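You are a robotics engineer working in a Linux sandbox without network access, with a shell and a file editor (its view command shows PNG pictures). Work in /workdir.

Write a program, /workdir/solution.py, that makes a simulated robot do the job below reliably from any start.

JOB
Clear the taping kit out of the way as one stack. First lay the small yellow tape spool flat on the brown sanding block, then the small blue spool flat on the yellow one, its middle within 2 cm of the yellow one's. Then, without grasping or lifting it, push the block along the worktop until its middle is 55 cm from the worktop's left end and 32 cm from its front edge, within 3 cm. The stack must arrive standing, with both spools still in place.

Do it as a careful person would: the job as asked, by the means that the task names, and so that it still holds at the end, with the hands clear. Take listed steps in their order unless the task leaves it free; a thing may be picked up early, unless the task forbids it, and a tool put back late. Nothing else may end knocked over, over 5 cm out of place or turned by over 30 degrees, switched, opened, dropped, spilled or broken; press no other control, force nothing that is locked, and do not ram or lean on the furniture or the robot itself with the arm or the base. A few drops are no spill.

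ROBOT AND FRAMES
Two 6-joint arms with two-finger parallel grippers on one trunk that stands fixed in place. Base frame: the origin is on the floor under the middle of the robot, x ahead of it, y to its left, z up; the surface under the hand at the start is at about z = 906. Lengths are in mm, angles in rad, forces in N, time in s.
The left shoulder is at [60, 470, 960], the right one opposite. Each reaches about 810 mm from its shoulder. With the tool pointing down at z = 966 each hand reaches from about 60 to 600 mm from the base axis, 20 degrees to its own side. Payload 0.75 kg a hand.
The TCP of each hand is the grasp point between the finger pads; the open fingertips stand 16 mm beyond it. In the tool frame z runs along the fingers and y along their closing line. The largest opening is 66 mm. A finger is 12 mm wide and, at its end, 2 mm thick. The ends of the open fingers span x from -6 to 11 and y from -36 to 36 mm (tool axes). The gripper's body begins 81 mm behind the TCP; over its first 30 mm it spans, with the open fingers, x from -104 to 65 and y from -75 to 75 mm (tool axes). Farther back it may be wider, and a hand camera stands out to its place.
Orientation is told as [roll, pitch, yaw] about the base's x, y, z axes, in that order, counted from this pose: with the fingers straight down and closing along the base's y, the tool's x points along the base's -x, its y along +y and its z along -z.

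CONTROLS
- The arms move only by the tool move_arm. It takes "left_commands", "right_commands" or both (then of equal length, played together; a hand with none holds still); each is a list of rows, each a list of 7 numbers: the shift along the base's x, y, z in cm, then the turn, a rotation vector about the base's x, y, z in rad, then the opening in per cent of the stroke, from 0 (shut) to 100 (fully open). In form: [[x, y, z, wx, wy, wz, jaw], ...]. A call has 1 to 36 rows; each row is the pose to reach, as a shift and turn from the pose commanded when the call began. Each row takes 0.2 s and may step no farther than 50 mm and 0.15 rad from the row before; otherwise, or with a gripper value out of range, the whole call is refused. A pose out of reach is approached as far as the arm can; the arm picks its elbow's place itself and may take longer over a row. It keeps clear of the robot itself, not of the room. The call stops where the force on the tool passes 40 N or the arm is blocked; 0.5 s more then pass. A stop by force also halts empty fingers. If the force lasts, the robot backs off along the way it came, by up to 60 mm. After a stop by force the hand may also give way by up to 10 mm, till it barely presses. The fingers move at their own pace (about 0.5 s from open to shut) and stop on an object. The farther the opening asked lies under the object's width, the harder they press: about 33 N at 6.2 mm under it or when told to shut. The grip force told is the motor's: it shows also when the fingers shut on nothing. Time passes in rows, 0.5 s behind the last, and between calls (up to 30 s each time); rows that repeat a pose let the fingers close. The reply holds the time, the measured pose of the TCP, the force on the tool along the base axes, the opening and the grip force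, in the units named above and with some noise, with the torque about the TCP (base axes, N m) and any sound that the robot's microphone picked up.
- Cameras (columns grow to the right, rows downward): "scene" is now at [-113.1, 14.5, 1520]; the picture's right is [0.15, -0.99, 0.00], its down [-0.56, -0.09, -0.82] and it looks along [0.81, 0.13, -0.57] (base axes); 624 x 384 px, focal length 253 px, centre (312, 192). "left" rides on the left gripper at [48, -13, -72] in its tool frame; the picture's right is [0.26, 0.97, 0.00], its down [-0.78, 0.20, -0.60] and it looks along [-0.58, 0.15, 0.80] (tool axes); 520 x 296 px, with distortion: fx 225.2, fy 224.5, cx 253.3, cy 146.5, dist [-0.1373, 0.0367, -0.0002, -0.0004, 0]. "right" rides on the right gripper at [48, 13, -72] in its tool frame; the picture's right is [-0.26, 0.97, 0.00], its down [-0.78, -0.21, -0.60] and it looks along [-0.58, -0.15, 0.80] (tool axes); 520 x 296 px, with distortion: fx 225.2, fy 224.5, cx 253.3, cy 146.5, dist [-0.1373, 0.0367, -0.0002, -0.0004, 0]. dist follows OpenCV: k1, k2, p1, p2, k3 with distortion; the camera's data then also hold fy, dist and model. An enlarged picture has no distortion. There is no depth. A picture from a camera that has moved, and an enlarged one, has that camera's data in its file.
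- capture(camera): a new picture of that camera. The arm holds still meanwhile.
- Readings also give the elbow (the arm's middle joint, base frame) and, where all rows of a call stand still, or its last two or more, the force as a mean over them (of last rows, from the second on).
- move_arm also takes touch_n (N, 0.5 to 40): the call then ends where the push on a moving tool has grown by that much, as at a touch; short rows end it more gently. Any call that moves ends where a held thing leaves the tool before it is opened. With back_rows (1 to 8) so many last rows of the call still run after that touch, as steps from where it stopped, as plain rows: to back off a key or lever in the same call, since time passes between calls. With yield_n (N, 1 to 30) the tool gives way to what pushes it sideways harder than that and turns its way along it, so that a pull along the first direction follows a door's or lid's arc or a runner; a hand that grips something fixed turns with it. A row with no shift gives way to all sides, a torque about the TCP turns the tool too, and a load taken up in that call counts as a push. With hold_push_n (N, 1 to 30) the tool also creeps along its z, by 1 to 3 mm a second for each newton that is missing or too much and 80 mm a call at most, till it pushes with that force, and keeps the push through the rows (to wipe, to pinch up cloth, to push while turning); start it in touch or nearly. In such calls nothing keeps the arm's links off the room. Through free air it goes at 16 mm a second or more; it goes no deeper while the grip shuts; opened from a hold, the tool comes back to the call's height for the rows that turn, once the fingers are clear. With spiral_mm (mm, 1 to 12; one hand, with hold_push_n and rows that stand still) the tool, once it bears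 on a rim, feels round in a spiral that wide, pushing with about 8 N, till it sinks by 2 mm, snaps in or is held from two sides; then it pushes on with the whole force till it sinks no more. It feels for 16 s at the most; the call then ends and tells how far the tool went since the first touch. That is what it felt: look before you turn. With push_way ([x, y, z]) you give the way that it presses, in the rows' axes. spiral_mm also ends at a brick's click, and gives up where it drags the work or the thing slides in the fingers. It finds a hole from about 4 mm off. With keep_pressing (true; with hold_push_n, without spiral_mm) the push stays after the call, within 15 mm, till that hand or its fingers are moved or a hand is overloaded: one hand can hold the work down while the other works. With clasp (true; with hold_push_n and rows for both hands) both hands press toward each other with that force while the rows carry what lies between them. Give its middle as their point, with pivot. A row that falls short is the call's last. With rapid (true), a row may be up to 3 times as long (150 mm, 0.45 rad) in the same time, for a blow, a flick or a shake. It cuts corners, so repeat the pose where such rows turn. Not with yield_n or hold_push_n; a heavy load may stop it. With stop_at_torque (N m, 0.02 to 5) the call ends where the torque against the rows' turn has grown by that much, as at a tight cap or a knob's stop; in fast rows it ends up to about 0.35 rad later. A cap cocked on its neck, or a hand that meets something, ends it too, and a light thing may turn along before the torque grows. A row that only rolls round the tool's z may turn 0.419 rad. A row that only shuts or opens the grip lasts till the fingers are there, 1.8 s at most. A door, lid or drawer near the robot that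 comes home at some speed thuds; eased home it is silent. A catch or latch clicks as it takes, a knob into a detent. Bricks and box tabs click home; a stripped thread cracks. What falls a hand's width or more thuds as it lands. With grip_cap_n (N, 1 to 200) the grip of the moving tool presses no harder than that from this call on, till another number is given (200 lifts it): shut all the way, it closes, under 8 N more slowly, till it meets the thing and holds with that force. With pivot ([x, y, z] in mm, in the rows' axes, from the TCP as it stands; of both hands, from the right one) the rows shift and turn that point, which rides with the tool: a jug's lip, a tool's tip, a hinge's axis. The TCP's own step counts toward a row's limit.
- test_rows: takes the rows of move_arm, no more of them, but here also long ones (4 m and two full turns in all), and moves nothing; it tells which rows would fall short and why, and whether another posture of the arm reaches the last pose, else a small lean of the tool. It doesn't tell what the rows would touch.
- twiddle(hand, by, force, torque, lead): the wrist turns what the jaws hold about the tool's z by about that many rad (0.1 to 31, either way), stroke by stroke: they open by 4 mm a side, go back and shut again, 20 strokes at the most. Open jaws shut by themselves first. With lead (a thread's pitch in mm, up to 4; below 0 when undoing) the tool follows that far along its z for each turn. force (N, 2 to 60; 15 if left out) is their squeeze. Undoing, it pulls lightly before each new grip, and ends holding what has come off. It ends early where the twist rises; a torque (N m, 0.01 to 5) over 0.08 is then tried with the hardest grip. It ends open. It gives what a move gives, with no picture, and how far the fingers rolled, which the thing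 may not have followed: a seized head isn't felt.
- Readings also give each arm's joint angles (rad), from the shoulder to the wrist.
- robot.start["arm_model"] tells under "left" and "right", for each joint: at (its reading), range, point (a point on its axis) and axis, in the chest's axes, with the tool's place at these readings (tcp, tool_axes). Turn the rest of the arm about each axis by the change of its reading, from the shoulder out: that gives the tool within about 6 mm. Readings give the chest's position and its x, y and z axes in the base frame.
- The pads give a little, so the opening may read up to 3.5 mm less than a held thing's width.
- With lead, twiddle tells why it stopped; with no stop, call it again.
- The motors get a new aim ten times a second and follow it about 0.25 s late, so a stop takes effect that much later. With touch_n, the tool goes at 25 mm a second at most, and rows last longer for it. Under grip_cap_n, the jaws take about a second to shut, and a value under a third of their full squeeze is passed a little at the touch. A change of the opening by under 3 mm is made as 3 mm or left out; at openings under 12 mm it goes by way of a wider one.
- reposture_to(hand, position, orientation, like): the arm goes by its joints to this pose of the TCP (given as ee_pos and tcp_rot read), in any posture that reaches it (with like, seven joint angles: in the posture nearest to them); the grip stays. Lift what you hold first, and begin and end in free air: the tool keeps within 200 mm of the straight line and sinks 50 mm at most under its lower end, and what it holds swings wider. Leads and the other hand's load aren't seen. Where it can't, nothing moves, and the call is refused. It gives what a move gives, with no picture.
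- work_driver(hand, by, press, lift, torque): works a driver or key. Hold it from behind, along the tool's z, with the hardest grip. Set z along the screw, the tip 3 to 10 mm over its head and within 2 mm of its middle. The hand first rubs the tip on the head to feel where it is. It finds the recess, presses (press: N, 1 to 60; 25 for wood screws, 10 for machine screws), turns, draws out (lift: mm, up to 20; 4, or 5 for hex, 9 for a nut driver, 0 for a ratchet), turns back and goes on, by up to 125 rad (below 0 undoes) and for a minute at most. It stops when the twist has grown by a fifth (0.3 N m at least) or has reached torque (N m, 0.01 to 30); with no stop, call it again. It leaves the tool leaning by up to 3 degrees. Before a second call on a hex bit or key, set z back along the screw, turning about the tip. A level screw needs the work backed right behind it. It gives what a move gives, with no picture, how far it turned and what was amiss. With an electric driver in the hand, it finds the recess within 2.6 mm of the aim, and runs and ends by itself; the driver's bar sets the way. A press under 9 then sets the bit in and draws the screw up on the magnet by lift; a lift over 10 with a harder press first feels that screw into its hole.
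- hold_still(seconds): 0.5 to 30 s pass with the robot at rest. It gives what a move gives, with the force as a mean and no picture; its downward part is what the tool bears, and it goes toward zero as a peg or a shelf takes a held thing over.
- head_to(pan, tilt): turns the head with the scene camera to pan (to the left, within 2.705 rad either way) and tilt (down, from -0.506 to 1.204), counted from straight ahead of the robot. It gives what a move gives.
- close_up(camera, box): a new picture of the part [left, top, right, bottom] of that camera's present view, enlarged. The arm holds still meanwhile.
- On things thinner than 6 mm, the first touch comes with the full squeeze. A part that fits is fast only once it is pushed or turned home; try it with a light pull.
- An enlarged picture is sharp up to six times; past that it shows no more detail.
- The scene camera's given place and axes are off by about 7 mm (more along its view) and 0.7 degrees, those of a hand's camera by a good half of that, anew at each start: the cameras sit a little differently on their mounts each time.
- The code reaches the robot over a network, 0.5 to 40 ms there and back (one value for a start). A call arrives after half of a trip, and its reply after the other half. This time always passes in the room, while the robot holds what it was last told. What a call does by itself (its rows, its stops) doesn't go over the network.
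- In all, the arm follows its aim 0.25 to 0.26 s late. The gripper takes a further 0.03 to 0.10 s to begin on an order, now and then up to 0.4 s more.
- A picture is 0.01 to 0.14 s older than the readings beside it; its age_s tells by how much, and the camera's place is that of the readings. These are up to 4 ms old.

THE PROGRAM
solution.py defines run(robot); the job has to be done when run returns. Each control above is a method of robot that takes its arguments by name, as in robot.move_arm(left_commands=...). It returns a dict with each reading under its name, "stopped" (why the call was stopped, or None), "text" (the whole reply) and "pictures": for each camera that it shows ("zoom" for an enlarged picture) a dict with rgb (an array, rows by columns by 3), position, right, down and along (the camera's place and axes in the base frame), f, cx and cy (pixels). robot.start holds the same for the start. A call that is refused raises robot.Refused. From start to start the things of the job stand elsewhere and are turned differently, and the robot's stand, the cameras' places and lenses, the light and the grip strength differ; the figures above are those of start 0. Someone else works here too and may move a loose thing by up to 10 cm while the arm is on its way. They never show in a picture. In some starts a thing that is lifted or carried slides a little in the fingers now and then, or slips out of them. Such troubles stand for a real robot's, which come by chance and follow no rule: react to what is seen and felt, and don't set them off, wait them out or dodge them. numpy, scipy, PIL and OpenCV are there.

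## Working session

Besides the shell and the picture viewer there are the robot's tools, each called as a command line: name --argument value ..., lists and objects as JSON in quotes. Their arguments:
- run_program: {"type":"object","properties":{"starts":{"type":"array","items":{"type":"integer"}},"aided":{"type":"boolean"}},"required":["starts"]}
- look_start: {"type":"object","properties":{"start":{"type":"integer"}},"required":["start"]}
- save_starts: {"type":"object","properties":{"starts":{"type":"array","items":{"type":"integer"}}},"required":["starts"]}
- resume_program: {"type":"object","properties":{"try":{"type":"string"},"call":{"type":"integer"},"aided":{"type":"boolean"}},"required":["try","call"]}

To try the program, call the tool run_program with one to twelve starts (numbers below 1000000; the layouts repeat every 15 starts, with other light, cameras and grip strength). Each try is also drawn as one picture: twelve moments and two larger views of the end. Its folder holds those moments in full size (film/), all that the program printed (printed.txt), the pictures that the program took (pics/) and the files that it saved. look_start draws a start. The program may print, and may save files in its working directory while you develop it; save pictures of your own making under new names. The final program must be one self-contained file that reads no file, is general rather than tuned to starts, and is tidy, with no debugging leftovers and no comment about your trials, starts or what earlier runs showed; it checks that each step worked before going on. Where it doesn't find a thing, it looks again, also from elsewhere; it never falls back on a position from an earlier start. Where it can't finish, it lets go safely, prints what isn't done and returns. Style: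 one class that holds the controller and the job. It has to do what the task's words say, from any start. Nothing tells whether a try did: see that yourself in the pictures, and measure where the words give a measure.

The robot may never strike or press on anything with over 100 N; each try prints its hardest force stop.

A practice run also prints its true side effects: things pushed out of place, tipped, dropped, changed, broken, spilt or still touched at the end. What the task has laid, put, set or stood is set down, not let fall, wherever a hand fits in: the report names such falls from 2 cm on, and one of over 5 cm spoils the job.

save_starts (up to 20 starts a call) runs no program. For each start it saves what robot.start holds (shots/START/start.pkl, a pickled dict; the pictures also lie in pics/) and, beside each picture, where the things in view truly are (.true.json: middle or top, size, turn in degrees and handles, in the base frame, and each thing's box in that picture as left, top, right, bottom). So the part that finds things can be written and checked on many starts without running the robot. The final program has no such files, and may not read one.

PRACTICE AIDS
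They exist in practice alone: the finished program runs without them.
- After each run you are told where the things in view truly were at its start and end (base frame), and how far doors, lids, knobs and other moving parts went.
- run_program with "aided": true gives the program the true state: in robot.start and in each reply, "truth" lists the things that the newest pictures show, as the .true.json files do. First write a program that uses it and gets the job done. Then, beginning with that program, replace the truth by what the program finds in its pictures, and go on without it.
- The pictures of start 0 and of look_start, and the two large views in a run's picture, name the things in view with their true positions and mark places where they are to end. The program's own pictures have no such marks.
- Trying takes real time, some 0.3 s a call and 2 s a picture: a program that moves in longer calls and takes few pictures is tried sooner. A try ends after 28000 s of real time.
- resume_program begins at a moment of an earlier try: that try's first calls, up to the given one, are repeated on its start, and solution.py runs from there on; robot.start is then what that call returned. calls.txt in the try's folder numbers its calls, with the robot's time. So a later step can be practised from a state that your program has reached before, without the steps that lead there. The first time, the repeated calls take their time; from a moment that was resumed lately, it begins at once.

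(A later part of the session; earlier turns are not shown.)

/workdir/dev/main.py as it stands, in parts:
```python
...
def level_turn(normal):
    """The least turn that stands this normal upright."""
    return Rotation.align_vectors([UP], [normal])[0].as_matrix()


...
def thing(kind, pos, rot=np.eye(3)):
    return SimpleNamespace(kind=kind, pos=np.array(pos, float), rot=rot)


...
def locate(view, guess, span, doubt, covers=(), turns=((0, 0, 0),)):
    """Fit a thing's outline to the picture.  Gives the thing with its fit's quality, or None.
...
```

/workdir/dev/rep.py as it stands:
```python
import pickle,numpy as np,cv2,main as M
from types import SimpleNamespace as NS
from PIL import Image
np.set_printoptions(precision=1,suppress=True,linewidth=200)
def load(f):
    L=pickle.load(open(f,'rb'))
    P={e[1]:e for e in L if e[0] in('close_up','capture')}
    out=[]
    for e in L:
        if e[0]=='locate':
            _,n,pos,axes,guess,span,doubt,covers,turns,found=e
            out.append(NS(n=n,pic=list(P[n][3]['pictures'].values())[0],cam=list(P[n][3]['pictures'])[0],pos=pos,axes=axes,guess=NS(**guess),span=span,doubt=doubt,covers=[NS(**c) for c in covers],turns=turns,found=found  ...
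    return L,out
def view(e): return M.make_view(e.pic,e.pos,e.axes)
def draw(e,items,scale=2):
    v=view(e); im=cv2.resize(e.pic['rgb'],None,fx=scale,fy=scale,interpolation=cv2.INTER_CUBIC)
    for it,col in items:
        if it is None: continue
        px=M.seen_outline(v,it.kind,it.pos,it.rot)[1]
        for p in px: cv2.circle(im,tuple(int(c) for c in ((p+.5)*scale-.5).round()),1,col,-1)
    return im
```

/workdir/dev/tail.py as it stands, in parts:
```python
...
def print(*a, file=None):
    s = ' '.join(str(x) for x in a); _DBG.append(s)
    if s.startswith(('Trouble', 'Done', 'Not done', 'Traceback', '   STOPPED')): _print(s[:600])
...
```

```bash
cd /workdir/dev && sed -n 860,1400p main.py
```

```text
            self.move(arm, self.hover_point(arm, rot, aim, CARRY_CLEARANCE - 3), rot, within=3, speed=50)
        for gap in (0.0, -1.0, -2.0):
            self.move(arm, self.hover_point(arm, rot, aim, gap), rot, speed=20)
            seen, spool = watch(8, (3, 3, 0.003, 0.03))
            aim = seen.pos + offset
            if self.pose(arm)[0][2] < self.hover_point(arm, rot, aim, 2.5)[2]:
                break
        self.let_go(arm)

    def lay_down(self, arm, place, rot):
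        """Lay the held spool on a bare place of the worktop."""
        self.note_attempt(arm, thing(arm.held.kind, place.pos), rot)
        point = place.pos + arm.shift
        self.carry(arm, point, rot)
        self.check_load(arm)
        rot = self.levelled(arm, rot, point)
        self.move(arm, self.hover_point(arm, rot, point, 12), rot, within=3, speed=50)
        self.move(arm, self.hover_point(arm, rot, point, -2), rot, speed=20)
        self.let_go(arm)

    def let_go(self, arm):
        self.set_jaw(arm, OPEN)
        arm.held = None
        point, rot = self.pose(arm)
        self.move(arm, point + 25 * unit(UP - rot[:, 2]), rot, speed=35)
        self.rise(arm)

    def put_aside(self, arm):
        """Free the hand of a spool that cannot go where it was meant to."""
        self.set_jaw(arm, SHUT)
        point, rot = self.pose(arm)
        if not self.holds(arm):
            return self.let_go(arm)
        self.move(arm, point + 10 * UP, rot, speed=40)
        kind, pitch = arm.held.kind, np.arccos(-rot[2, 2])
        tops = self.obstacles(kind)
        for place in self.free_places(kind, point, block_room=200):
            cost, yaw = self.best_yaw(arm, thing(kind, place.pos + SPOOL_H * UP), pitch, tops, lift=15)
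            if cost < 2:
                return self.lay_down(arm, place, tool_rot(yaw, pitch))
        raise RuntimeError(f"there is no free place for the {NAMES[kind]}")

    def shift_spool(self, spool, base=None):
        """Move a spool to a bare place; with base, to one from which it can be laid on that."""
        plans = []
        near = spool.pos if base is None else (spool.pos + base.pos) / 2
        for place in self.free_places(spool.kind, near)[:40]:
            plan = self.plan_carry(spool, place)
            plan.place = place
            plan.cost += apart(place.pos, spool.pos) / 400
            if base is not None and np.isfinite(plan.cost):
                plan.cost += self.plan_carry(thing(spool.kind, place.pos + SPOOL_H * UP), base).cost
            plans.append(plan)
        plan = min(plans, key=lambda plan: plan.cost, default=None)
        if plan is None or np.isinf(plan.cost):
            raise RuntimeError(f"the {NAMES[spool.kind]} is out of reach")
        self.take(plan.arm, spool, plan.take)
        self.lay_down(plan.arm, plan.place, plan.lay)

    def stack(self, spool, base):
        plan = self.plan_carry(spool, base)
        if np.isinf(plan.cost) or tilt_of(spool) > 0.25:
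            self.shift_spool(spool, base)
        else:
            self.take(plan.arm, spool, plan.take)
            self.lay_on(plan.arm, base, plan.lay)

    # ------------------------------------------------------------ the push

    def pushing_pose(self, arm, contact, inward, travel, tops):
        """Tool axes and grip point at which the shut fingers touch the block there, or None.

        They point nearly straight at the side if the arm reaches so far, and else more across it.
        """
        toward = wrap(bearing(contact - arm.points[1]) - bearing(inward))
        for slew, pitch in itertools.product(PUSH_SLEWS, PUSH_PITCHES):
            rot = tool_rot(bearing(inward) + np.copysign(slew, toward), pitch)
            fingers = self.finger_shape @ rot.T
            height = fingers[0, 2] * UP
            low = fingers[fingers[:, 2] - height[2] < BLOCK[2] - PUSH_HEIGHT - 1]
            start = contact - low[np.argmax(low @ inward)] * (1, 1, 0) - height
            if (self.spare_reach(arm, [start, start + travel], rot) > 0
                    and (slew == PUSH_SLEWS[0] or clearance(start + fingers, tops) > 4)):
                return rot, start
        return None

    def spools_on(self, block):
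        """The spools as they stand on the block when that has this pose."""
        old = self.things["block"]
        return [thing(kind, block.pos + block.rot @ ((self.things[kind].pos - old.pos) @ old.rot))
                for kind in ("yellow", "blue")]

    def plan_stroke(self, arm, block, goal):
        """The next stroke of the shut fingers on a side of the block, or None.

        Strokes go square to the side, so that the fingers do not rub along it, and steer by touching
        it off its middle.  A wide miss along the worktop is made up first.
        """
        way = (goal - block.pos) * (1, 1, 0)
        inland, along = heading(self.worktop_yaw), heading(self.worktop_yaw + np.pi / 2)
        faces = [(sign * block.rot[:, i], BLOCK[i] / 2, BLOCK[1 - i] / 2) for i in (0, 1) for sign in (1, -1)]
        tops = np.vstack([self.clutter + arm.shift, *map(columns, self.spools_on(block))])
        for axis in (along, inland) if abs(way @ along) > 12 + 0.12 * abs(way @ inland) else (inland, along):
            axis = axis * np.sign(way @ axis)
            if way @ axis < 5:
                continue
            inward, depth, width = max(faces, key=lambda face: face[0] @ axis)
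            length = min(STROKE * 2 * width / BLOCK[0], (way @ axis) / (inward @ axis))
            wanted = bearing(axis) + np.clip(wrap(bearing(way) - bearing(axis)), -STEERING, STEERING)
            offset = np.clip(wrap(bearing(inward) - wanted) * FRICTION_RADIUS ** 2 / 55, 12 - width, width - 12)
            swing = -offset * length / FRICTION_RADIUS ** 2 * UP
            lever = offset * np.cross(UP, inward) - depth * inward
            after = thing("block", block.pos + length * turn(swing / 2) @ inward, turn(swing) @ block.rot)
            contact = block.pos + lever + (PUSH_HEIGHT - BLOCK[2]) * UP
            travel = after.pos - block.pos + turn(swing) @ lever - lever
            pose = self.pushing_pose(arm, contact, inward, travel, tops)
            if pose:
                return SimpleNamespace(arm=arm, rot=pose[0], start=pose[1], inward=inward, travel=travel,
                                       after=after)
        return None

    def first_stroke(self, goal):
        """The stroke that the push begins with, by the hand that is nearer if it can; or None."""
        block = self.things["block"]
        arms = sorted(self.arms, key=lambda arm: apart(goal, arm.points[1]))
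        strokes = (self.plan_stroke(arm, thing("block", block.pos + arm.shift, block.rot), goal + arm.shift)
                   for arm in arms)
        return next(filter(None, strokes), None)

    def push(self):
        """Push one side of the block toward the goal, looking again after each stroke.  A long push
        stops short, so that the last stretch begins with a new look from the head."""
        block, inland = self.things["block"], heading(self.worktop_yaw)
        last = (self.goal - block.pos) @ inland < 2 * LAST_STRETCH
        goal = self.goal if last else self.goal - LAST_STRETCH * inland
        stroke = first = self.first_stroke(goal)
        if first is None:
            raise RuntimeError("no hand reaches a side of the block to push it from")
        arm, stand = first.arm, first.start
        seen = thing("block", block.pos + arm.shift, block.rot)
        higher = 15 * (len(self.attempts_at(block)) % 3)
        self.note_attempt(arm, block, first.rot)
        for number in range(10):
            arm.jaw = OPEN
            self.move(arm, stand - 80 * stroke.rot[:, 2] + (12 + higher) * UP, stroke.rot)
            view, spools = self.hand_view(arm), self.spools_on(seen)
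            if number == 0:
                seen = self.sight(arm, view, seen, 40, (30, 30, 0.08, 0.1), spools, square=True)
                self.match(arm, block, seen, 15 if last else 25)
            else:
                seen = self.sight(arm, view, seen, 24, (15, 5, 0.01, 0.2), spools)
            stroke = self.plan_stroke(arm, seen, goal + arm.shift)
            if not stroke or stroke.inward @ first.inward < 0.7 or angle_between(stroke.rot, first.rot) > 0.9:
                break
            self.set_jaw(arm, SHUT)
            run_up = stroke.start - PUSH_RUN_UP * stroke.inward
            stand, seen = stroke.start + stroke.travel, stroke.after
            self.move(arm, run_up - 25 * stroke.rot[:, 2], stroke.rot, speed=60)
            self.move(arm, run_up, stroke.rot, within=2, speed=40)
            self.move(arm, stand, stroke.rot, speed=25)
            self.move(arm, stand - 12 * stroke.inward - 30 * stroke.rot[:, 2], stroke.rot, speed=50)
        self.rise(arm)

    # ------------------------------------------------------------ the job

    def lies_on(self, kind, below, within):
        spool, base = self.things[kind], self.things[below]
        offset = np.abs((spool.pos - base.pos) @ base.rot)
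        sideways = np.hypot(offset[0] / 2, offset[1]) if below == "block" else np.hypot(*offset[:2])
        return tilt_of(spool) < 0.12 and abs(spool.pos[2] - base.pos[2] - SPOOL_H) < 3 and sideways < within

    def step(self):
        """Look, and do the first part of the job that is missing.  True when none is."""
        self.look()
        yellow, blue, block = (self.things.get(kind) for kind in ("yellow", "blue", "block"))
        blue_raised = blue and blue.pos[2] > TOP + 1.3 * SPOOL_H
        if block and blue_raised and not yellow:
            self.missing = "the yellow spool is not to be seen under the blue one"
            self.shift_spool(blue)
            return False
        if not (yellow and blue and block):
            raise RuntimeError("not to be seen: " + ", ".join(NAMES[k] for k in NAMES if k not in self.things))
        stacked, miss = self.lies_on("blue", "yellow", 12), apart(block.pos, self.goal)
        if not self.lies_on("yellow", "block", 16 if stacked else 9):
            self.missing = "the spools are not stacked on the block, and it is not pushed"
            if blue_raised and (apart(blue.pos, block.pos) < 75 or apart(blue.pos, yellow.pos) < 50):
                self.shift_spool(blue)
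            else:
                self.stack(yellow, block)
        elif not stacked:
            self.missing = "the blue spool is not on the yellow one, and the block is not pushed"
            self.stack(blue, yellow)
        elif miss > 24 or (miss > 13 and self.first_stroke(self.goal)):
            self.missing = f"the block was last seen {miss:.0f} mm from its place"
            self.push()
        else:
            return True
        return False

    def attempt(self, action):
        try:
            return action()
        except (RuntimeError, self.robot.Refused) as trouble:
            print(f"Trouble: {trouble}.")
            return False

    def free_hands(self):
        for arm in self.arms:
            if arm.held:
                self.put_aside(arm)
        self.park()

    def work(self):
        self.free_hands()
        if self.goal is None:
            self.survey()
        return self.step()

    def run(self):
        if any(self.attempt(self.work) for _ in range(ROUNDS)):
            front, left = self.from_edges(self.things["block"].pos)
            print(f"Done: the stack stands {left:.0f} mm from the left end and {front:.0f} mm from the front.")
        else:
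            self.attempt(self.free_hands)
            print(f"Not done: {self.missing}.")


def run(robot):
    TapingKitJob(robot).run()
```

```bash
cd /workdir/dev && cat build.sh; echo ------; cat tail.py; echo ------; cat faults.py; echo -----; cat sum.sh; echo ----; cat ends.py; echo ----; cat stats.py; ls; ls ..
```

```text
#!/bin/bash
# build.sh [MODE SEED LO HI]
cd /workdir
cat dev/main.py dev/tail.py > solution.py
if [ -n "$1" ]; then sed "s/@MODE@/$1/; s/@SEED@/${2:-0}/; s/@LO@/${3:-20}/; s/@HI@/${4:-70}/" dev/faults.py >> solution.py; fi
python -c "import ast;ast.parse(open('solution.py').read())"
------


# ======== dev logging
import pickle as _pk, traceback as _tb, time as _time
_LOG = []
_DBG = []
_print = print
def print(*a, file=None):
    s = ' '.join(str(x) for x in a); _DBG.append(s)
    if s.startswith(('Trouble', 'Done', 'Not done', 'Traceback', '   STOPPED')): _print(s[:600])
_STATE = {'truth': None, 'n': 0}
_locate = locate
def locate(view, guess, span, doubt, covers=(), turns=((0, 0, 0),)):
    covers = list(covers)
    f = _locate(view, guess, span, doubt, covers, turns)
    _LOG.append(('locate', _STATE['n'], view.pos, view.axes, vars(guess).copy(), span, doubt, [vars(c).copy() for c in covers], turns, f and vars(f).copy()))
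    print(f"   locate {guess.kind} pic{_STATE['n']} span {span}:", None if f is None else f"{f.pos.round(1)} d {(f.pos-guess.pos).round(1)} tilt {np.degrees(f.rot[:2,2]).round(1)} yaw {np.degrees(bearing(f.rot[:,0])):.1f} q {f.quality:.2f}")
    return f
class _Spy:
    def __init__(s, r): s.r = r; s.start = r.start; s.Refused = r.Refused
    def __getattr__(s, name):
        def call(**kw):
            r = getattr(s.r, name)(**kw); _STATE['n'] += 1
            _LOG.append((name, _STATE['n'], kw, r))
            t = r.get('truth')
            if t:
                t = [(x['name'][:6], x['centre'], x.get('tilt'), x.get('yaw') if 'block' in x['name'] else '') for x in t if 'spool' in x['name'] or 'block' in x['name']]
                if t != _STATE['truth'] and len(t) == 3: print('      truth', _STATE['n'], t); _STATE['truth'] = t
            if r.get('stopped'): print('   STOPPED', _STATE['n'], r['stopped'])
            return r
        return call
def _wrap(name):
    f = getattr(TapingKitJob, name)
    def g(self, *a, **k):
        print(f"> {name} call {_STATE['n']} t {self.reading.get('time_s')}", *[getattr(x, 'name', None) or getattr(x, 'kind', None) or (f"yaw {np.degrees(bearing(-x[:,0])):.0f} pitch {np.arccos(-x[2,2]):.2f}" if getattr(x, 'shape', 0) == (3, 3) else '') for x in a])
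        r = f(self, *a, **k)
        if name == 'survey': print('   goal', self.goal.round(1), 'yaw', np.degrees(self.worktop_yaw).round(2))
        if name == 'look':
            print('   things', {k: t.pos.round(1).tolist() for k, t in self.things.items()}, 'to go', 'block' in self.things and (self.goal - self.things['block'].pos)[:2].round(1))
            _LOG.append(('look', _STATE['n'], {k: vars(t).copy() for k, t in self.things.items()}, self.goal))
        return r
    setattr(TapingKitJob, name, g)
for _n in ('survey', 'look', 'take', 'lay_on', 'lay_down', 'put_aside', 'shift_spool', 'push', 'let_go'): _wrap(_n)
_glide = TapingKitJob.glide
def _g(self, arm, point, rot, speed, *a, **k):
    p0 = self.pose(arm)[0]; q0 = np.array(self.reading[f"{arm.name}_joint angles"])[JOINTS]; d0 = arm.drag.copy()
    q0 = inverse(arm, *self.read_pose(arm), q0)
    try: return _glide(self, arm, point, rot, speed, *a, **k)
    finally:
        p, r = self.pose(arm)
        q1 = inverse(arm, *self.read_pose(arm), np.array(self.reading[f"{arm.name}_joint angles"])[JOINTS]); ax = rot @ arm.twist.T
        qt = inverse(arm, point - ax @ GRIP, ax, q1); pts = forward(arm, qt)[3]
        _LOG.append(('glide', _STATE['n'], arm.name, q0, qt, q1, d0, arm.drag.copy(), 0.6 * apart(pts[4], pts[1]) + 0.4 * apart(pts[2], pts[1]) + 15, speed, p - point))
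        print(f"     glide {_STATE['n']} {arm.name} to {point.round(1)} len {np.linalg.norm(point-p0):.0f} err {(p-point).round(1)} rot {np.degrees(np.linalg.norm(turn_vector(r@rot.T))):.1f} F {np.linalg.norm(self.reading[arm.name+'_wrist_force']):.0f} open {self.reading[arm.name+'_opening']}")
TapingKitJob.glide = _g
_plan = TapingKitJob.plan_stroke
_pp = TapingKitJob.pushing_pose
def _q(self, arm, contact, *a):
    _STATE['contact'] = contact
    return _pp(self, arm, contact, *a)
TapingKitJob.pushing_pose = _q
def _p(self, arm, block, goal):
    s = _plan(self, arm, block, goal)
    _LOG.append(('stroke', _STATE['n'], arm.name, block.pos.copy(), block.rot.copy(), goal, s and dict(rot=s.rot, inward=s.inward, travel=s.travel, contact=_STATE['contact'], after=vars(s.after).copy())))
    print(f"   stroke {arm.name} way {(goal-block.pos)[:2].round(0)}", s and f"in {np.degrees(bearing(s.inward)):.0f} tool {np.degrees(bearing(-s.rot[:,0])):.0f} offset {(_STATE['contact']-block.pos)@np.cross(UP,s.inward):.1f} travel {s.travel[:2].round(0)}")
    return s
TapingKitJob.plan_stroke = _p
def run(robot):
    np.set_printoptions(suppress=True, linewidth=200)
    _LOG.append(('start', 0, None, robot.start)); t0 = _time.process_time()
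    try: TapingKitJob(_Spy(robot)).run()
    except Exception: print(_tb.format_exc())
    finally:
        print('cpu', round(_time.process_time() - t0), 's'); open('debug.txt', 'w').write('\n'.join(_DBG) + '\n'); _pk.dump(_LOG, open('log.pkl', 'wb'))
------

# ======== dev fault injection (practice only)
_MODE = "@MODE@"
_F = {'left': 1, 'rng': None}
def _rng(self):
    if _F['rng'] is None:
        _F['rng'] = np.random.default_rng(int(self.robot.start['pictures']['scene']['rgb'].astype(int).sum()) + @SEED@)
    return _F['rng']
if _MODE == 'stale':          # the believed place of one thing is wrong, as if it had been moved since the look
    _look = TapingKitJob.look
    def _l(self):
        _look(self); rng = _rng(self)
        if 'plan' not in _F: _F['plan'] = [(0, 'yellow'), (0, 'block'), (1, 'blue'), (1, 'block'), (2, 'block')][rng.integers(5)]
        if len(self.things) < 3 or not _F['left']: return
        stage = 0 if not self.lies_on('yellow', 'block', 16) else 1 if not self.lies_on('blue', 'yellow', 12) else 2
        if stage == _F['plan'][0]:
            _F['left'] = 0
            d = rng.uniform(30, 100) * heading(rng.uniform(0, 6.28))
            kinds = [_F['plan'][1]] + (['yellow', 'blue'][:stage] if _F['plan'][1] == 'block' else [])
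            for k in kinds: self.things[k].pos = self.things[k].pos + d
            print('Trouble INJECTED stale', stage, kinds, d.round(0))
    TapingKitJob.look = _l
if _MODE == 'goal':           # the goal is elsewhere, as if the block had been moved
    _survey = TapingKitJob.survey
    def _s(self):
        _survey(self); rng = _rng(self)
        d = rng.uniform(60, 100) * heading(rng.uniform(0, 6.28)); d[0] = -abs(d[0]) * 0.6 if d[0] > 0 else d[0]
        self.goal = self.goal + d
        print('Trouble INJECTED goal', d.round(0))
    TapingKitJob.survey = _s
if _MODE in ('dropY', 'dropB'):   # the fingers lose the spool at some distance from where it goes
    _carry = TapingKitJob.carry
    def _c(self, arm, over, rot):
        rng = _rng(self)
        if _F['left'] and arm.held.kind == ('yellow' if _MODE == 'dropY' else 'blue') and over[2] - arm.shift[2] > TOP + 20:
            _F['left'] = 0
            p = self.pose(arm)[0]; way = unit((p - over) * (1, 1, 0)); dist = rng.uniform(@LO@, @HI@)
            _carry(self, arm, over + dist * way, rot)
            print('Trouble INJECTED drop', arm.held.kind, round(dist))
            self.play(arm, [[0.0] * 6 + [100.0]])
            p, r = self.pose(arm); arm.jaw = OPEN
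            self.move(arm, p + 22 * UP, r, speed=60)
            self.set_jaw(arm, SHUT)
        _carry(self, arm, over, rot)
    TapingKitJob.carry = _c
-----
#!/bin/bash
for d in /workdir/runs/$1_start*; do echo "== $(basename $d) $(grep -c '^> look' $d/debug.txt) looks, $(grep -c '^> shift' $d/debug.txt) shifts, $(grep -c 'glide' $d/debug.txt) glides; $(grep -m1 'to go' $d/debug.txt | sed 's/.*to go/to go/')"; grep -E "Trouble|STOP|Done|Not done|: None|Error|line " $d/debug.txt | cut -c1-190 | head -${2:-12}; done
----
"""Per try: disturbances seen in the truth, and the end state."""
import sys,glob,pickle,numpy as np
np.set_printoptions(precision=0,suppress=True,linewidth=200)
for f in sorted(sum([glob.glob(f'/workdir/runs/{p}_start*/log.pkl') for p in sys.argv[1:]],[])):
    L=pickle.load(open(f,'rb')); prev=None; out=[]; rd=L[0][3]
    for e in L:
        if e[0] not in('move_arm','capture','close_up','head_to'): continue
        r=e[3]
        if 'left_ee_pos' in r: rd=r
        t=[x for x in r.get('truth') or [] if 'spool' in x['name'] or 'block' in x['name']]
        if len(t)!=3: continue
        c=np.array([x['centre'] for x in t])
        if prev is not None:
            for i in range(3):
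                d=min(np.linalg.norm(c[i]-rd[s+'_ee_pos']) for s in('left','right'))
                if np.linalg.norm(c[i]-prev[i])>8 and d>65: out.append(f'call {e[1]} {"YKB"[i]} {prev[i]}->{c[i]} hand {d:.0f}')
                if (t[i].get('tilt') or 0)>3: out.append(f'{e[1]}:{"YKB"[i]} tilt {t[i]["tilt"]}')
        prev=c
    print(f.split('/')[3],out[:8])
----
import sys,glob,pickle,numpy as np,collections
np.set_printoptions(precision=1,suppress=True,linewidth=200)
Q=collections.defaultdict(list); G=[]; S=[]
for f in sorted(sum([glob.glob(f'../runs/{p}_start*/log.pkl') for p in sys.argv[1:]],[])):
    L=pickle.load(open(f,'rb')); name=f.split('/')[2]; cam={e[1]:e[2]['camera'] for e in L if e[0] in('capture','close_up')}
    F=0
    for e in L:
        if e[0]=='locate': Q[(cam[e[1]]=='scene',e[4]['kind'],e[5])].append((e[9]['quality'] if e[9] else 0,name,e[1]))
        if e[0]=='move_arm': F=max(F,*[np.linalg.norm(e[3][s+'_wrist_force']) for s in('left','right')])
        if e[0]=='glide': G.append((name,)+e[1:])
    lk=[e for e in L if e[0]=='look'][0]; tr=[e[3]['truth'] for e in L if e[0]=='capture' and 'truth' in e[3]]
    if tr:
        sp=[np.array(t['centre']) for t in tr[0] if 'spool' in t['name']]
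        if len(sp)==2 and len(lk[2])==3: S.append(np.linalg.norm((lk[2]['blue']['pos']-lk[2]['yellow']['pos'])[:2])/np.linalg.norm(sp[0]-sp[1]))
    print(name,'maxF',round(F),end='; ')
print()
for k,v in sorted(Q.items()): v.sort(); print(k,len(v),'median %.2f'%np.median([a[0] for a in v]),[(round(float(a[0]),2),a[1],a[2]) for a in v[:4]])
print('scale',np.round(np.array(S)*100-100,1),np.mean(S) if S else '')
pickle.dump(G,open('/tmp/G.pkl','wb'))
a.png
an1.py
an10.py
an2.py
an3.py
an4.py
an5.py
an6.py
an7.py
an8.py
an9.py
b.png
build.sh
drift.py
ends.py
faults.py
fext.py
fext2.py
hues.pkl
hues.py
kin.py
m0.png
m1.png
m2.png
main.py
main_011.py
mo.py
mont.py
regress.py
rep.py
rows77.pkl
shifts.py
show.py
stats.py
strokes.npy
strokes.py
sum.sh
t40.py
t44.py
t_survey.py
tail.py
tfing.py
vis.py
dev
pics
runs
shots
solution.py
start0
```

```bash
cd /workdir/dev && cat show.py; ls ../runs | tail -30; grep -n -E "push|locate block|stroke|Trouble|STOPPED" ../runs/016_start44/debug.txt | tail -60 | cut -c1-200
```

```text
import sys
from rep import *
ims=[]
for a in sys.argv[1:]:
    run,n,kind=a.split(':'); L,E=load(f'../runs/{run}/log.pkl')
    e=[e for e in E if e.n==int(n) and e.guess.kind==kind][-1]
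    im=draw(e,[(e.found,(255,0,0))]+([(e.guess,(0,255,0))] if e.found is None or np.linalg.norm(e.found.pos-e.guess.pos)>6 else []),780/e.pic['rgb'].shape[1])[:444]
    cv2.putText(im,a+(' q%.2f'%e.found.quality if e.found else ' None'),(5,435),0,.55,(255,255,0),1); ims.append(im)
if len(ims)%2: ims.append(ims[0]*0)
Image.fromarray(np.vstack([np.hstack(ims[i:i+2]) for i in range(0,len(ims),2)])).save('a.png')
012_start33
012_start34
012_start35
012_start36
012_start37
012_start38
012_start39
012_start40
012_start41
013_start40
013_start41
013_start42
013_start43
013_start44
013_start45
013_start46
013_start47
014_start47
015_start47
016_start42
016_start43
016_start44
016_start45
016_start46
016_start47
016_start48
016_start49
016_start50
016_start51
017_start49
5:   locate block pic5 span 22: [401.8 143.4 932.4] d [11.5  2.2  1.4] tilt [0.3 0.4] yaw 90.1 q 1.00
6:   locate block pic8 span 22: [404.5 144.4 934. ] d [10.1  1.3  3. ] tilt [0.3 0.5] yaw 90.2 q 1.00
8:Trouble INJECTED goal [-64.  37.   0.]
12:   locate block pic12 span 22: [411.5 153.  935. ] d [9.2 1.  4. ] tilt [0. 0.] yaw 90.0 q 1.00
46:   locate block pic36 span 22: [411.3 152.9 935.2] d [9.  1.  4.2] tilt [0.  0.1] yaw 89.9 q 1.00
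71:   locate block pic52 span 18: [402.8 153.7 933.2] d [-1.2 -0.7 -0.2] tilt [0.  0.2] yaw 89.9 q 0.95
75:   locate block pic54 span 8: [402.8 153.4 933.1] d [-0.  -0.4 -0.1] tilt [ 0. -0.] yaw 89.8 q 0.97
85:   locate block pic62 span 22: [408.5 150.  934.9] d [9.3 0.9 3.9] tilt [0.  0.1] yaw 89.9 q 1.00
109:   locate block pic78 span 18: [400.5 151.6 935.2] d [ 4.4  3.8 -0.3] tilt [0.  0.1] yaw 90.7 q 0.94
113:   locate block pic80 span 8: [400.4 151.3 934.6] d [-0.1 -0.3 -0.5] tilt [-0. -0.] yaw 90.6 q 0.92
122:   locate block pic88 span 22: [408.4 150.  935. ] d [9.8 1.  4. ] tilt [0.  0.1] yaw 89.9 q 1.00
124:> push call 88 t 110.0
125:   stroke left way [54. 47.] in 90 tool 50 offset 9.2 travel [-3. 22.]
127:   locate block pic90 span 40: [399.2 162.3 937.7] d [ 3.  14.6  2.3] tilt [-4.7 -4.5] yaw 91.5 q 0.90
128:   stroke left way [54. 47.] in 90 tool 50 offset 9.2 travel [-3. 22.]
133:   STOPPED 96 stopped in row 4 (left hand): the force on the tool passed its limit at 44 N (the readings are from after the stop); the commanded pose is now the measured one
135:Trouble: the left arm stopped: stopped in row 4 (left hand): the force on the tool passed its limit at 44 N (the readings are from after the stop); the commanded pose is now the measured one.
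141:   locate block pic102 span 22: [408.1 149.9 935.3] d [9.6 1.  4.3] tilt [0. 0.] yaw 89.9 q 1.00
143:> push call 102 t 135.4
144:   stroke left way [54. 47.] in 90 tool 50 offset 9.2 travel [-3. 22.]
146:   locate block pic104 span 40: [400.2 149.7 934.5] d [ 3.7 -7.   7.7] tilt [-1.1  1.6] yaw 89.8 q 0.89
147:   stroke left way [54. 47.] in 90 tool 50 offset 9.2 travel [-3. 22.]
154:   locate block pic111 span 24: [406.  170.7 941. ] d [ 6.4 -2.4  4.6] tilt [-0.   0.1] yaw 82.9 q 0.87
155:   stroke left way [47. 27.] in 83 tool 68 offset 2.5 travel [ 2. 21.]
162:   locate block pic118 span 24: [409.4 192.1 941.5] d [0.7 0.  0.3] tilt [-0.1  0.1] yaw 81.0 q 0.92
163:   stroke left way [43.  6.] in -9 tool -24 offset -16.4 travel [41. -9.]
168:   locate block pic123 span 22: [415.7 195.7 934.1] d [9.4 2.7 3.1] tilt [-0.1  0.1] yaw 81.5 q 0.96
170:> push call 123 t 173.3
171:   stroke left way [47.  1.] in -9 tool -23 offset -9.5 travel [39. -7.]
173:   locate block pic125 span 40: [408.  195.9 931.2] d [ 2.8 -1.2 -5.2] tilt [ 2.  -3.7] yaw 79.1 q 1.00
174:   stroke left way [47.  1.] in -9 tool -23 offset -9.5 travel [39. -7.]
181:   locate block pic132 span 24: [448.8 195.4 933.1] d [-0.1  3.8 -2.2] tilt [ 0.1 -0.3] yaw 102.8 q 0.99
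182:   stroke left way [10.  1.] in 13 tool -2 offset 6.1 travel [10.  3.]
190:   locate block pic139 span 24: [462.  196.7 939.2] d [ 3.4 -0.4  6. ] tilt [-0.4  0.2] yaw 99.3 q 0.99
191:   stroke left way [-3. -1.] None
196:   locate block pic144 span 22: [463.1 197.  935.9] d [10.3  1.7  4.9] tilt [0.1 0. ] yaw 98.5 q 1.00
198:> push call 144 t 207.9
199:   stroke left way [32. -1.] in 9 tool -6 offset 9.2 travel [33.  6.]
201:   locate block pic146 span 40: [460.1 197.1 938. ] d [-0.   0.3  2.6] tilt [-0.4 -0. ] yaw 99.0 q 1.00
202:   stroke left way [32. -1.] in 9 tool -6 offset 9.2 travel [33.  6.]
209:   locate block pic153 span 24: [491.4 197.5 936.3] d [-0.9 -2.1 -1.2] tilt [ 0. -0.] yaw 81.9 q 1.00
210:   stroke left way [ 1. -2.] None
215:   locate block pic158 span 22: [497.7 199.  934.1] d [11.4  2.9  3.1] tilt [-0.  0.] yaw 82.0 q 0.96
```

```bash
cd /workdir/dev && cat strokes.py; echo; cat regress.py; echo; cat drift.py; cat shifts.py
```

```text
import glob,sys,pickle,numpy as np,main as M
np.set_printoptions(precision=1,suppress=True,linewidth=200)
rows=[]
for f in sorted(sum([glob.glob(f'../runs/{p}_start*/log.pkl') for p in sys.argv[1:]],[])):
    L=pickle.load(open(f,'rb')); S=[]
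    for e in L:
        if e[0]=='look': S.append(None)
        if e[0]=='stroke': S.append(e)
    for z,a,b in zip(S,S[1:],S[2:]):
        if z and a and b and a[6]:
            s=a[6]; inw=s['inward']; bes=np.cross(M.UP,inw); F=np.array([inw,bes])
            dy=M.wrap(M.bearing(b[4][:,0])-M.bearing(a[4][:,0]))
            row=[*F@(s['contact']-a[3]),*F@s['travel'],*F@(b[3]-a[3]),np.degrees(dy),np.degrees(M.wrap(M.bearing(s['after']['rot'][:,0])-M.bearing(a[4][:,0]))),np.degrees(M.wrap(M.bearing(-s['rot'][:,0])-M.bearing(inw)))]
            rows.append(row); print(f.split('/')[2],a[2][0],np.array(row))
np.save('strokes.npy',rows)

import glob,sys
from rep import *
from multiprocessing import Pool
def one(f):
    L,E=load(f); out=[]
    for e in E[:80]:
        if e.guess.kind=='fingers' and 0: continue
        n=M.locate(view(e),e.guess,e.span,e.doubt,e.covers,e.turns)
        out.append((f.split('/')[2],e.n,e.guess.kind,e.cam in('left','right'),e.found and e.found.quality,n and n.quality,np.linalg.norm(n.pos-e.found.pos) if n and e.found else None))
    return out
if __name__=='__main__':
    fs=sorted(sum([glob.glob(f'../runs/{p}_start*/log.pkl') for p in sys.argv[1:]],[]))
    R=sum(Pool(2).map(one,fs),[])
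    for r in R:
        if (r[4] is None)!=(r[5] is None) or (r[6] or 0)>(1.5 if r[3] else 3) or (r[5] and r[5]<0.75): print(r)
    for k in('yellow','blue','block','tape','fingers'):
        for h in(0,1):
            a=np.array([r[4:] for r in R if r[2]==k and r[3]==h and r[6] is not None],float)
            if len(a): print(k,h,len(a),*[f'{x:.2f}' for x in (*np.percentile(a[:,0],[0,5,50]),*np.percentile(a[:,1],[0,5,50]),*np.percentile(a[:,2],[50,95,100]))])

import glob,sys,pickle,numpy as np,re,main as M
np.set_printoptions(precision=0,suppress=True,linewidth=200)
for f in sorted(sum([glob.glob(f'../runs/{p}_start*/debug.txt') for p in sys.argv[1:]],[])):
    T=[];first=None
    for l in open(f):
        if l.startswith('> push') and first is None: first=len(T)-1
        if l.strip().startswith('truth'): T.append(eval(l[l.index('['):]))
    if first is None: continue
    def rel(t):
        b=np.array(t[1][1]); R=M.turn(np.radians(t[1][3]+90)*M.UP)
        return np.r_[((t[0][1]-b)@R)[:2],((t[2][1]-b)@R)[:2]]
    print(f.split('/')[2],rel(T[first]),'->',rel(T[-1]),'yaw',T[-1][1][3],'moved',(np.array(T[-1][1][1])-T[0][1][1])[:2])
"""the hand's first sightings against the head's positions"""
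import glob,sys,re,numpy as np
rows=[]
for f in sorted(sum([glob.glob(f'../runs/{p}_start*/debug.txt') for p in sys.argv[1:]],[])):
    seen=set(); out=[]; arm=None
    for l in open(f):
        m=re.match(r'\s+glide \d+ (\w+)',l)
        if m: arm=m[1]
        m=re.match(r'\s+locate (\w+) pic\d+ span (42|40|18): \[.*?\] d \[(.*?)\]',l)
        if m and not (m[2]=='18' and m[1]!='block'):
            d=np.array(m[3].split(),float); out.append(f"{arm[0]}{m[1][0]}{m[2]}{'' if arm in seen else '*'}:{np.hypot(*d[:2]):.0f}/{d[2]:.0f}"); seen.add(arm)
    print(f.split('/')[2],' '.join(out[:8]))
```

```bash
cd /workdir/dev && cat rep.py; python show.py 016_start44:90:block 016_start44:104:block 016_start44:125:block 016_start44:111:block; sed -n 124,136p ../runs/016_start44/debug.txt | cut -c1-220
```

```text
import pickle,numpy as np,cv2,main as M
from types import SimpleNamespace as NS
from PIL import Image
np.set_printoptions(precision=1,suppress=True,linewidth=200)
def load(f):
    L=pickle.load(open(f,'rb'))
    P={e[1]:e for e in L if e[0] in('close_up','capture')}
    out=[]
    for e in L:
        if e[0]=='locate':
            _,n,pos,axes,guess,span,doubt,covers,turns,found=e
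            out.append(NS(n=n,pic=list(P[n][3]['pictures'].values())[0],cam=list(P[n][3]['pictures'])[0],pos=pos,axes=axes,guess=NS(**guess),span=span,doubt=doubt,covers=[NS(**c) for c in covers],turns=turns,found=found and NS(**found),truth=P[n][3].get('truth')))
    return L,out
def view(e): return M.make_view(e.pic,e.pos,e.axes)
def draw(e,items,scale=2):
    v=view(e); im=cv2.resize(e.pic['rgb'],None,fx=scale,fy=scale,interpolation=cv2.INTER_CUBIC)
    for it,col in items:
        if it is None: continue
        px=M.seen_outline(v,it.kind,it.pos,it.rot)[1]
        for p in px: cv2.circle(im,tuple(int(c) for c in ((p+.5)*scale-.5).round()),1,col,-1)
    return im
> push call 88 t 110.0
   stroke left way [54. 47.] in 90 tool 50 offset 9.2 travel [-3. 22.]
     glide 89 left to [ 365.5   52.2 1000.6] len 454 err [ 0.5  1.  -5.4] rot 1.1 F 15 open 66.0
   locate block pic90 span 40: [399.2 162.3 937.7] d [ 3.  14.6  2.3] tilt [-4.7 -4.5] yaw 91.5 q 0.90
   stroke left way [54. 47.] in 90 tool 50 offset 9.2 travel [-3. 22.]
     glide 92 left to [384.4  69.1 933. ] len 70 err [1.  0.6 1.4] rot 0.5 F 26 open 0.0
     glide 93 left to [392.9  79.1 911.7] len 26 err [-2.7 -3.4  9.5] rot 1.4 F 23 open 0.0
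     glide 94 left to [392.9  79.1 911.7] len 10 err [-2.5 -3.5  9.8] rot 1.3 F 21 open 0.0
     glide 95 left to [392.9  79.1 911.7] len 11 err [-2.4 -3.6  9.9] rot 0.8 F 35 open 0.0
   STOPPED 96 stopped in row 4 (left hand): the force on the tool passed its limit at 44 N (the readings are from after the stop); the commanded pose is now the measured one
     glide 96 left to [392.9  79.1 911.7] len 11 err [-2.5 -3.6  9.6] rot 0.8 F 10 open 0.0
Trouble: the left arm stopped: stopped in row 4 (left hand): the force on the tool passed its limit at 44 N (the readings are from after the stop); the commanded pose is now the measured one.
     glide 97 left to [369.3  51.7 991.8] len 77 err [ 1.1 -1.6 -0. ] rot 0.8 F 4 open 0.0
```

View /workdir/dev/a.png

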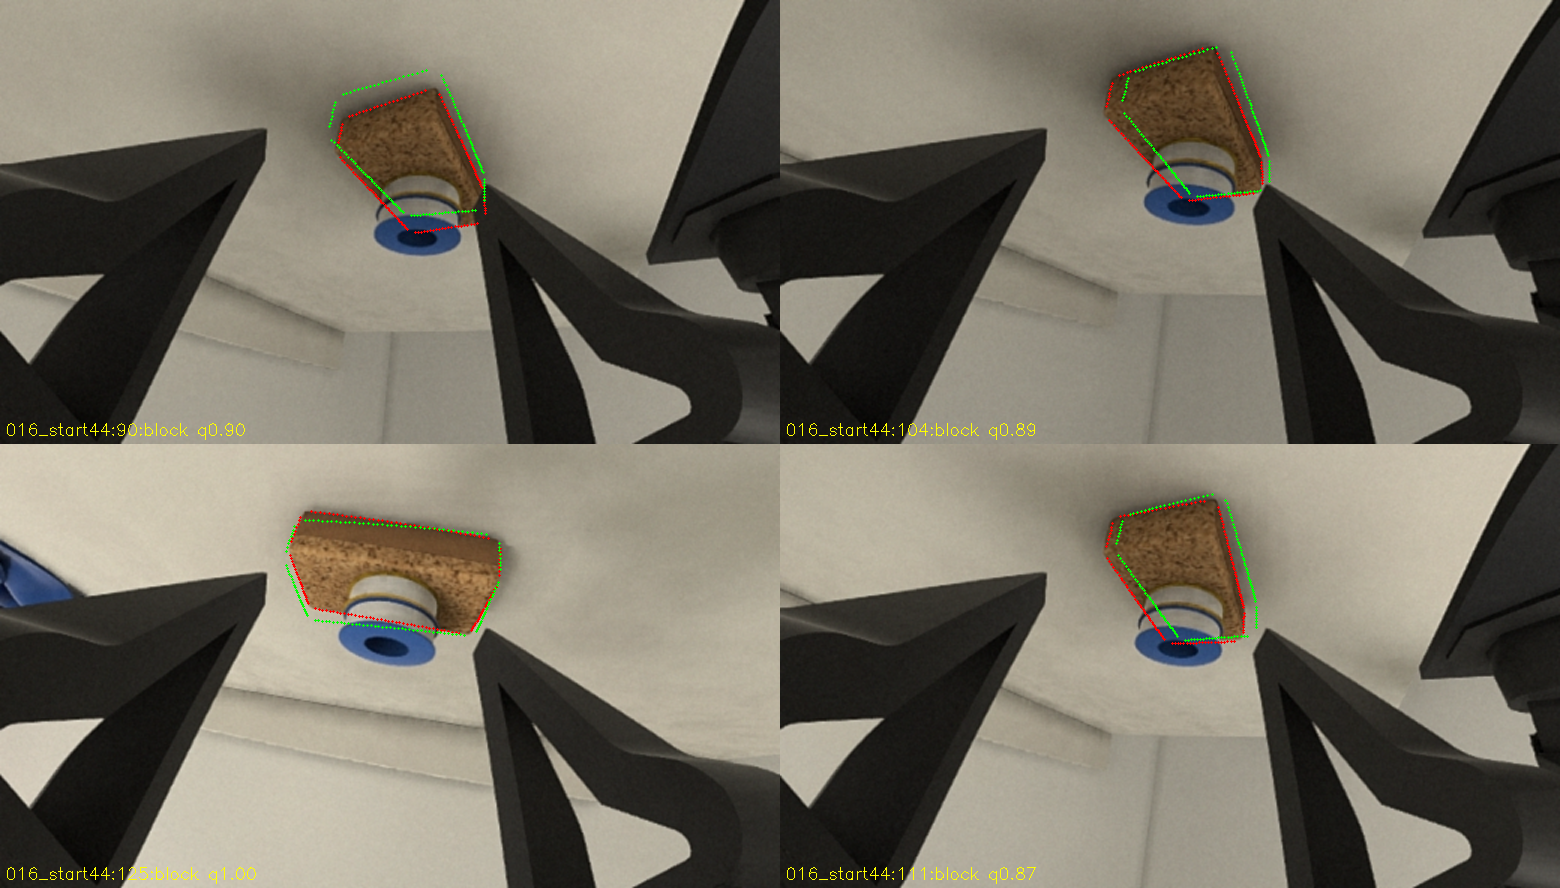

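```bash
cd /workdir/dev && cat > tblue.py <<'E'
import glob,sys
from rep import *
from multiprocessing import Pool
def one(f):
    L,E=load(f); out=[]
    for e in E:
        if e.guess.kind=='block' and e.cam in('left','right') and e.span in (40,24) and len(e.covers)==2:
            v=view(e); b=[c for c in e.covers if c.kind=='blue'][0]
            b=M.thing('blue',b.pos)
            n=M.locate(v,b,e.span,(30,30,0.08,0.001))
            end=abs((e.guess.pos-v.pos)@e.guess.rot[:,0])>abs((e.guess.pos-v.pos)@e.guess.rot[:,1])*0.6
            if n is None or e.found is None: out.append((f.split('/')[2],e.n,e.span,end,None)); continue
            def lev(it):
                fix=M.level_turn(it.rot[:,2]); return v.pos+fix@(it.pos-v.pos)
            out.append((f.split('/')[2],e.n,e.span,end,np.r_[np.degrees(n.rot[:2,2]),np.degrees(e.found.rot[:2,2]),lev(n)-lev(e.found)-(b.pos-e.guess.pos),n.quality*100]))
    return out
if __name__=='__main__':
    fs=sorted(sum([glob.glob(f'../runs/{p}_start*/log.pkl') for p in sys.argv[1:]],[]))
    R=sum(Pool(2).map(one,fs),[])
    for r in R:
        if r[2]==40 or r[4] is None: print(*r)
    for end in(0,1):
        a=np.array([r[4] for r in R if r[3]==end and r[2]==40 and r[4] is not None])
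        print(end,len(a),'tilt diff',(a[:,:2]-a[:,2:4]).mean(0),(a[:,:2]-a[:,2:4]).std(0),'pos',a[:,4:].mean(0),a[:,4:].std(0))
E
python tblue.py 016 013 012
```

```text
multiprocessing.pool.RemoteTraceback: 
"""
Traceback (most recent call last):
  File "/workdir/dev/tblue.py", line 8, in one
    v=view(e); b=[c for c in e.covers if c.kind=='blue'][0]
                 ~~~~~~~~~~~~~~~~~~~~~~~~~~~~~~~~~~~~~~~^^^
IndexError: list index out of range
"""

The above exception was the direct cause of the following exception:

Traceback (most recent call last):
  File "/workdir/dev/tblue.py", line 19, in <module>
    R=sum(Pool(2).map(one,fs),[])
          ~~~~~~~~~~~^^^^^^^^
IndexError: list index out of range
```

```bash
cd /workdir/dev && sed -i "s/b=\[c for c in e.covers if c.kind=='blue'\]\[0\]/b=e.covers[1]/" tblue.py && python tblue.py 016 013 012
```

```text
012_start32 68 40 False [ 2.   1.4 -0.   1.4  4.9 -0.8  7.8 90.7]
012_start32 86 24 False None
012_start32 93 40 False None
012_start32 100 40 False [  0.6   0.    0.7  -0.2  -7.6  -1.    1.  100. ]
012_start32 106 24 False None
012_start33 96 40 False [-1.2  0.2 -1.2  0.5 -0.  -0.4  0.8 96.6]
012_start33 121 40 True [ 0.3 -2.5  0.2 -2.4 -0.2 -3.5 -0.1 82.6]
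012_start34 72 40 False [ 0.2  1.9  0.3  2.2 -0.5 -0.7  0.5 97.3]
012_start35 66 40 False [-2.1  1.6 -1.4  1.8  2.1 -0.4 -2.7 86.5]
012_start36 98 40 False [-0.4 -0.2 -0.  -0.3  0.3 -0.4 -1.1 86.7]
012_start37 100 40 False [ 2.1 -1.9  2.1 -1.5 -0.5 -0.2  0.7 98. ]
012_start38 94 40 False [ 1.5 -0.2  1.8  0.3  0.1 -1.4 -0.2 84. ]
012_start39 66 40 False None
013_start40 65 40 False [ 3.1  2.8  2.9  3.3  0.2 -1.2  1.6 96. ]
013_start40 86 40 False [-0.6 -0.4 -0.3 -0.2 -1.1 -0.7  0.2 96. ]
013_start40 100 40 True [-5.4 -2.6 -5.3 -2.  -1.2 -3.1  1.5 94.7]
013_start41 65 40 False [ 2.1  0.3  2.   0.7  0.4 -1.2  0.9 94.7]
013_start41 88 40 False [-0.3 -0.2 -0.1 -0.2 -0.5 -0.6 -0.3 94.7]
013_start41 102 40 True [-3.7  2.6 -3.4  2.3 -2.1 -1.8 -0.8 84.3]
013_start42 97 40 False [-1.6  1.1 -1.3  1.5  0.6 -1.1 -0.7 92. ]
013_start42 127 40 False [-0.5 -0.  -0.3  0.3 -0.1 -0.6 -0.2 94.7]
013_start43 91 40 False [-2.7 -0.1 -1.9 -0.   0.6 -0.6 -3.  88.7]
013_start43 133 40 False [-0.2 -0.3 -0.  -0.1 -0.9 -0.4 -0.1 91.9]
013_start45 91 40 False [ 2.1 -1.2  2.  -0.9  0.3 -0.4  0.9 96.4]
013_start45 126 40 False [ 1.6 -0.8  1.6 -0.6 -1.1 -0.5  0.5 99.3]
013_start47 66 40 False [ 1.6  1.3  1.6  1.7  0.6 -1.5  0.8 95.3]
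013_start47 87 40 False [-1.2 -0.6 -1.  -0.  -0.9 -2.1  0.9 96.1]
013_start47 101 40 True [-3.4  0.  -3.5  0.  -1.2 -2.6  0.2 85.8]
016_start42 96 40 True [-3.6  0.8 -1.6  1.7 -2.8  1.8 -7.4 90.8]
016_start42 110 40 False [-1.3 -1.2 -1.2 -0.8 -0.1 -1.1  0.4 96.6]
016_start42 131 40 False [-0.6 -0.2 -0.3 -0.   0.6 -0.4 -0.5 92.7]
016_start43 96 40 True [-4.6 -1.2 -2.3 -1.1 -3.2  2.8 -7.  86.9]
016_start43 124 40 False [ 0.8 -1.4  0.7 -1.1  0.3 -1.6  0.7 88.6]
016_start43 152 40 False [ 0.2 -0.2  0.4 -0.2 -0.  -0.6 -0.6 86.7]
016_start44 90 40 True [-4.4 -5.  -4.7 -4.5 -0.1  0.2 -0.8 94.7]
016_start44 104 40 True [-1.2  1.  -1.1  1.6  0.1  1.5 -2.1 93.4]
016_start44 125 40 False [ 2.  -3.9  2.  -3.7  1.6 -1.5  0.1 84.2]
016_start44 146 40 False [-0.5 -0.3 -0.4 -0.  -0.4 -0.9  0.4 95.4]
016_start45 90 40 True [ 5.1 -1.2  4.5 -1.1 -0.1 -0.6  2.6 95.1]
016_start45 119 40 False [-0.4  4.  -0.3  4.2 -0.8 -0.7  0.8 98. ]
016_start45 147 40 False [-0.2 -0.2  0.1  0.3 -1.5 -1.3  0.1 98.7]
016_start46 91 40 True [ 4.1  4.5  3.8  5.  -2.6  0.6  3.7 87.1]
016_start46 119 40 False [ 1.5 -3.   1.4 -3.1  0.9  1.2  0.4 94. ]
016_start46 147 40 False [ 0.  -1.   0.2 -1.1 -0.7  1.1  0.2 96.7]
016_start47 68 40 True [-1.3 -0.9 -1.  -1.1 -1.2 -1.9 -0.6 86.3]
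016_start47 92 40 False [ 1.8  2.7  1.8  3.   0.4 -1.2  0.4 96. ]
016_start47 113 40 False [-0.7 -0.3 -0.4 -0.1 -1.3 -0.7  0.3 96. ]
016_start48 65 40 True [-0.7  0.9 -1.4  0.8 -0.2 -0.2  2.7 97. ]
016_start48 88 40 False [ 0.3 -1.5  0.4 -1.2 -0.5 -0.8  0.6 95.3]
016_start48 116 40 False [ 0.1 -0.2  0.2  0.  -0.9 -0.8  0.5 95.3]
016_start49 68 40 True [-1.9  3.8 -1.5  3.5 -0.3  2.  -0.4 94.1]
016_start49 169 40 False [ 0.1  1.1  0.3  1.3 -0.6 -0.8  0.3 96. ]
016_start49 191 40 False [-0.1 -0.3  0.1  0.  -1.2 -1.1  0.3 98.7]
016_start50 94 40 True [ 2.2 -0.7  1.8 -1.1  0.2 -1.1 -0.6 92.8]
016_start50 115 40 False [-3.7  0.1 -3.3  0.3 -1.3 -0.4 -0.2 94.7]
016_start50 143 40 False [ 0.3 -0.6  0.1 -0.2 -0.6 -0.9  1.6 98. ]
016_start51 70 40 True [ 4.3 -0.8  3.8 -1.   0.9 -2.8 -0.3 86.5]
016_start51 84 40 False [-5.3 -3.1 -4.8 -2.7 -0.7 -1.1 -0.7 94.7]
016_start51 105 40 False [-0.3 -0.3  0.   0.1 -0.9 -1.4  0.  96. ]
0 40 tilt diff [-0.1 -0.2] [0.4 0.2] pos [-0.3 -0.8  0.3 94.2] [1.6 0.6 1.5 4.1]
1 15 tilt diff [-0.2 -0.1] [0.9 0.4] pos [-0.9 -0.6 -0.6 90.1] [1.2 2.  3.  4.5]
```

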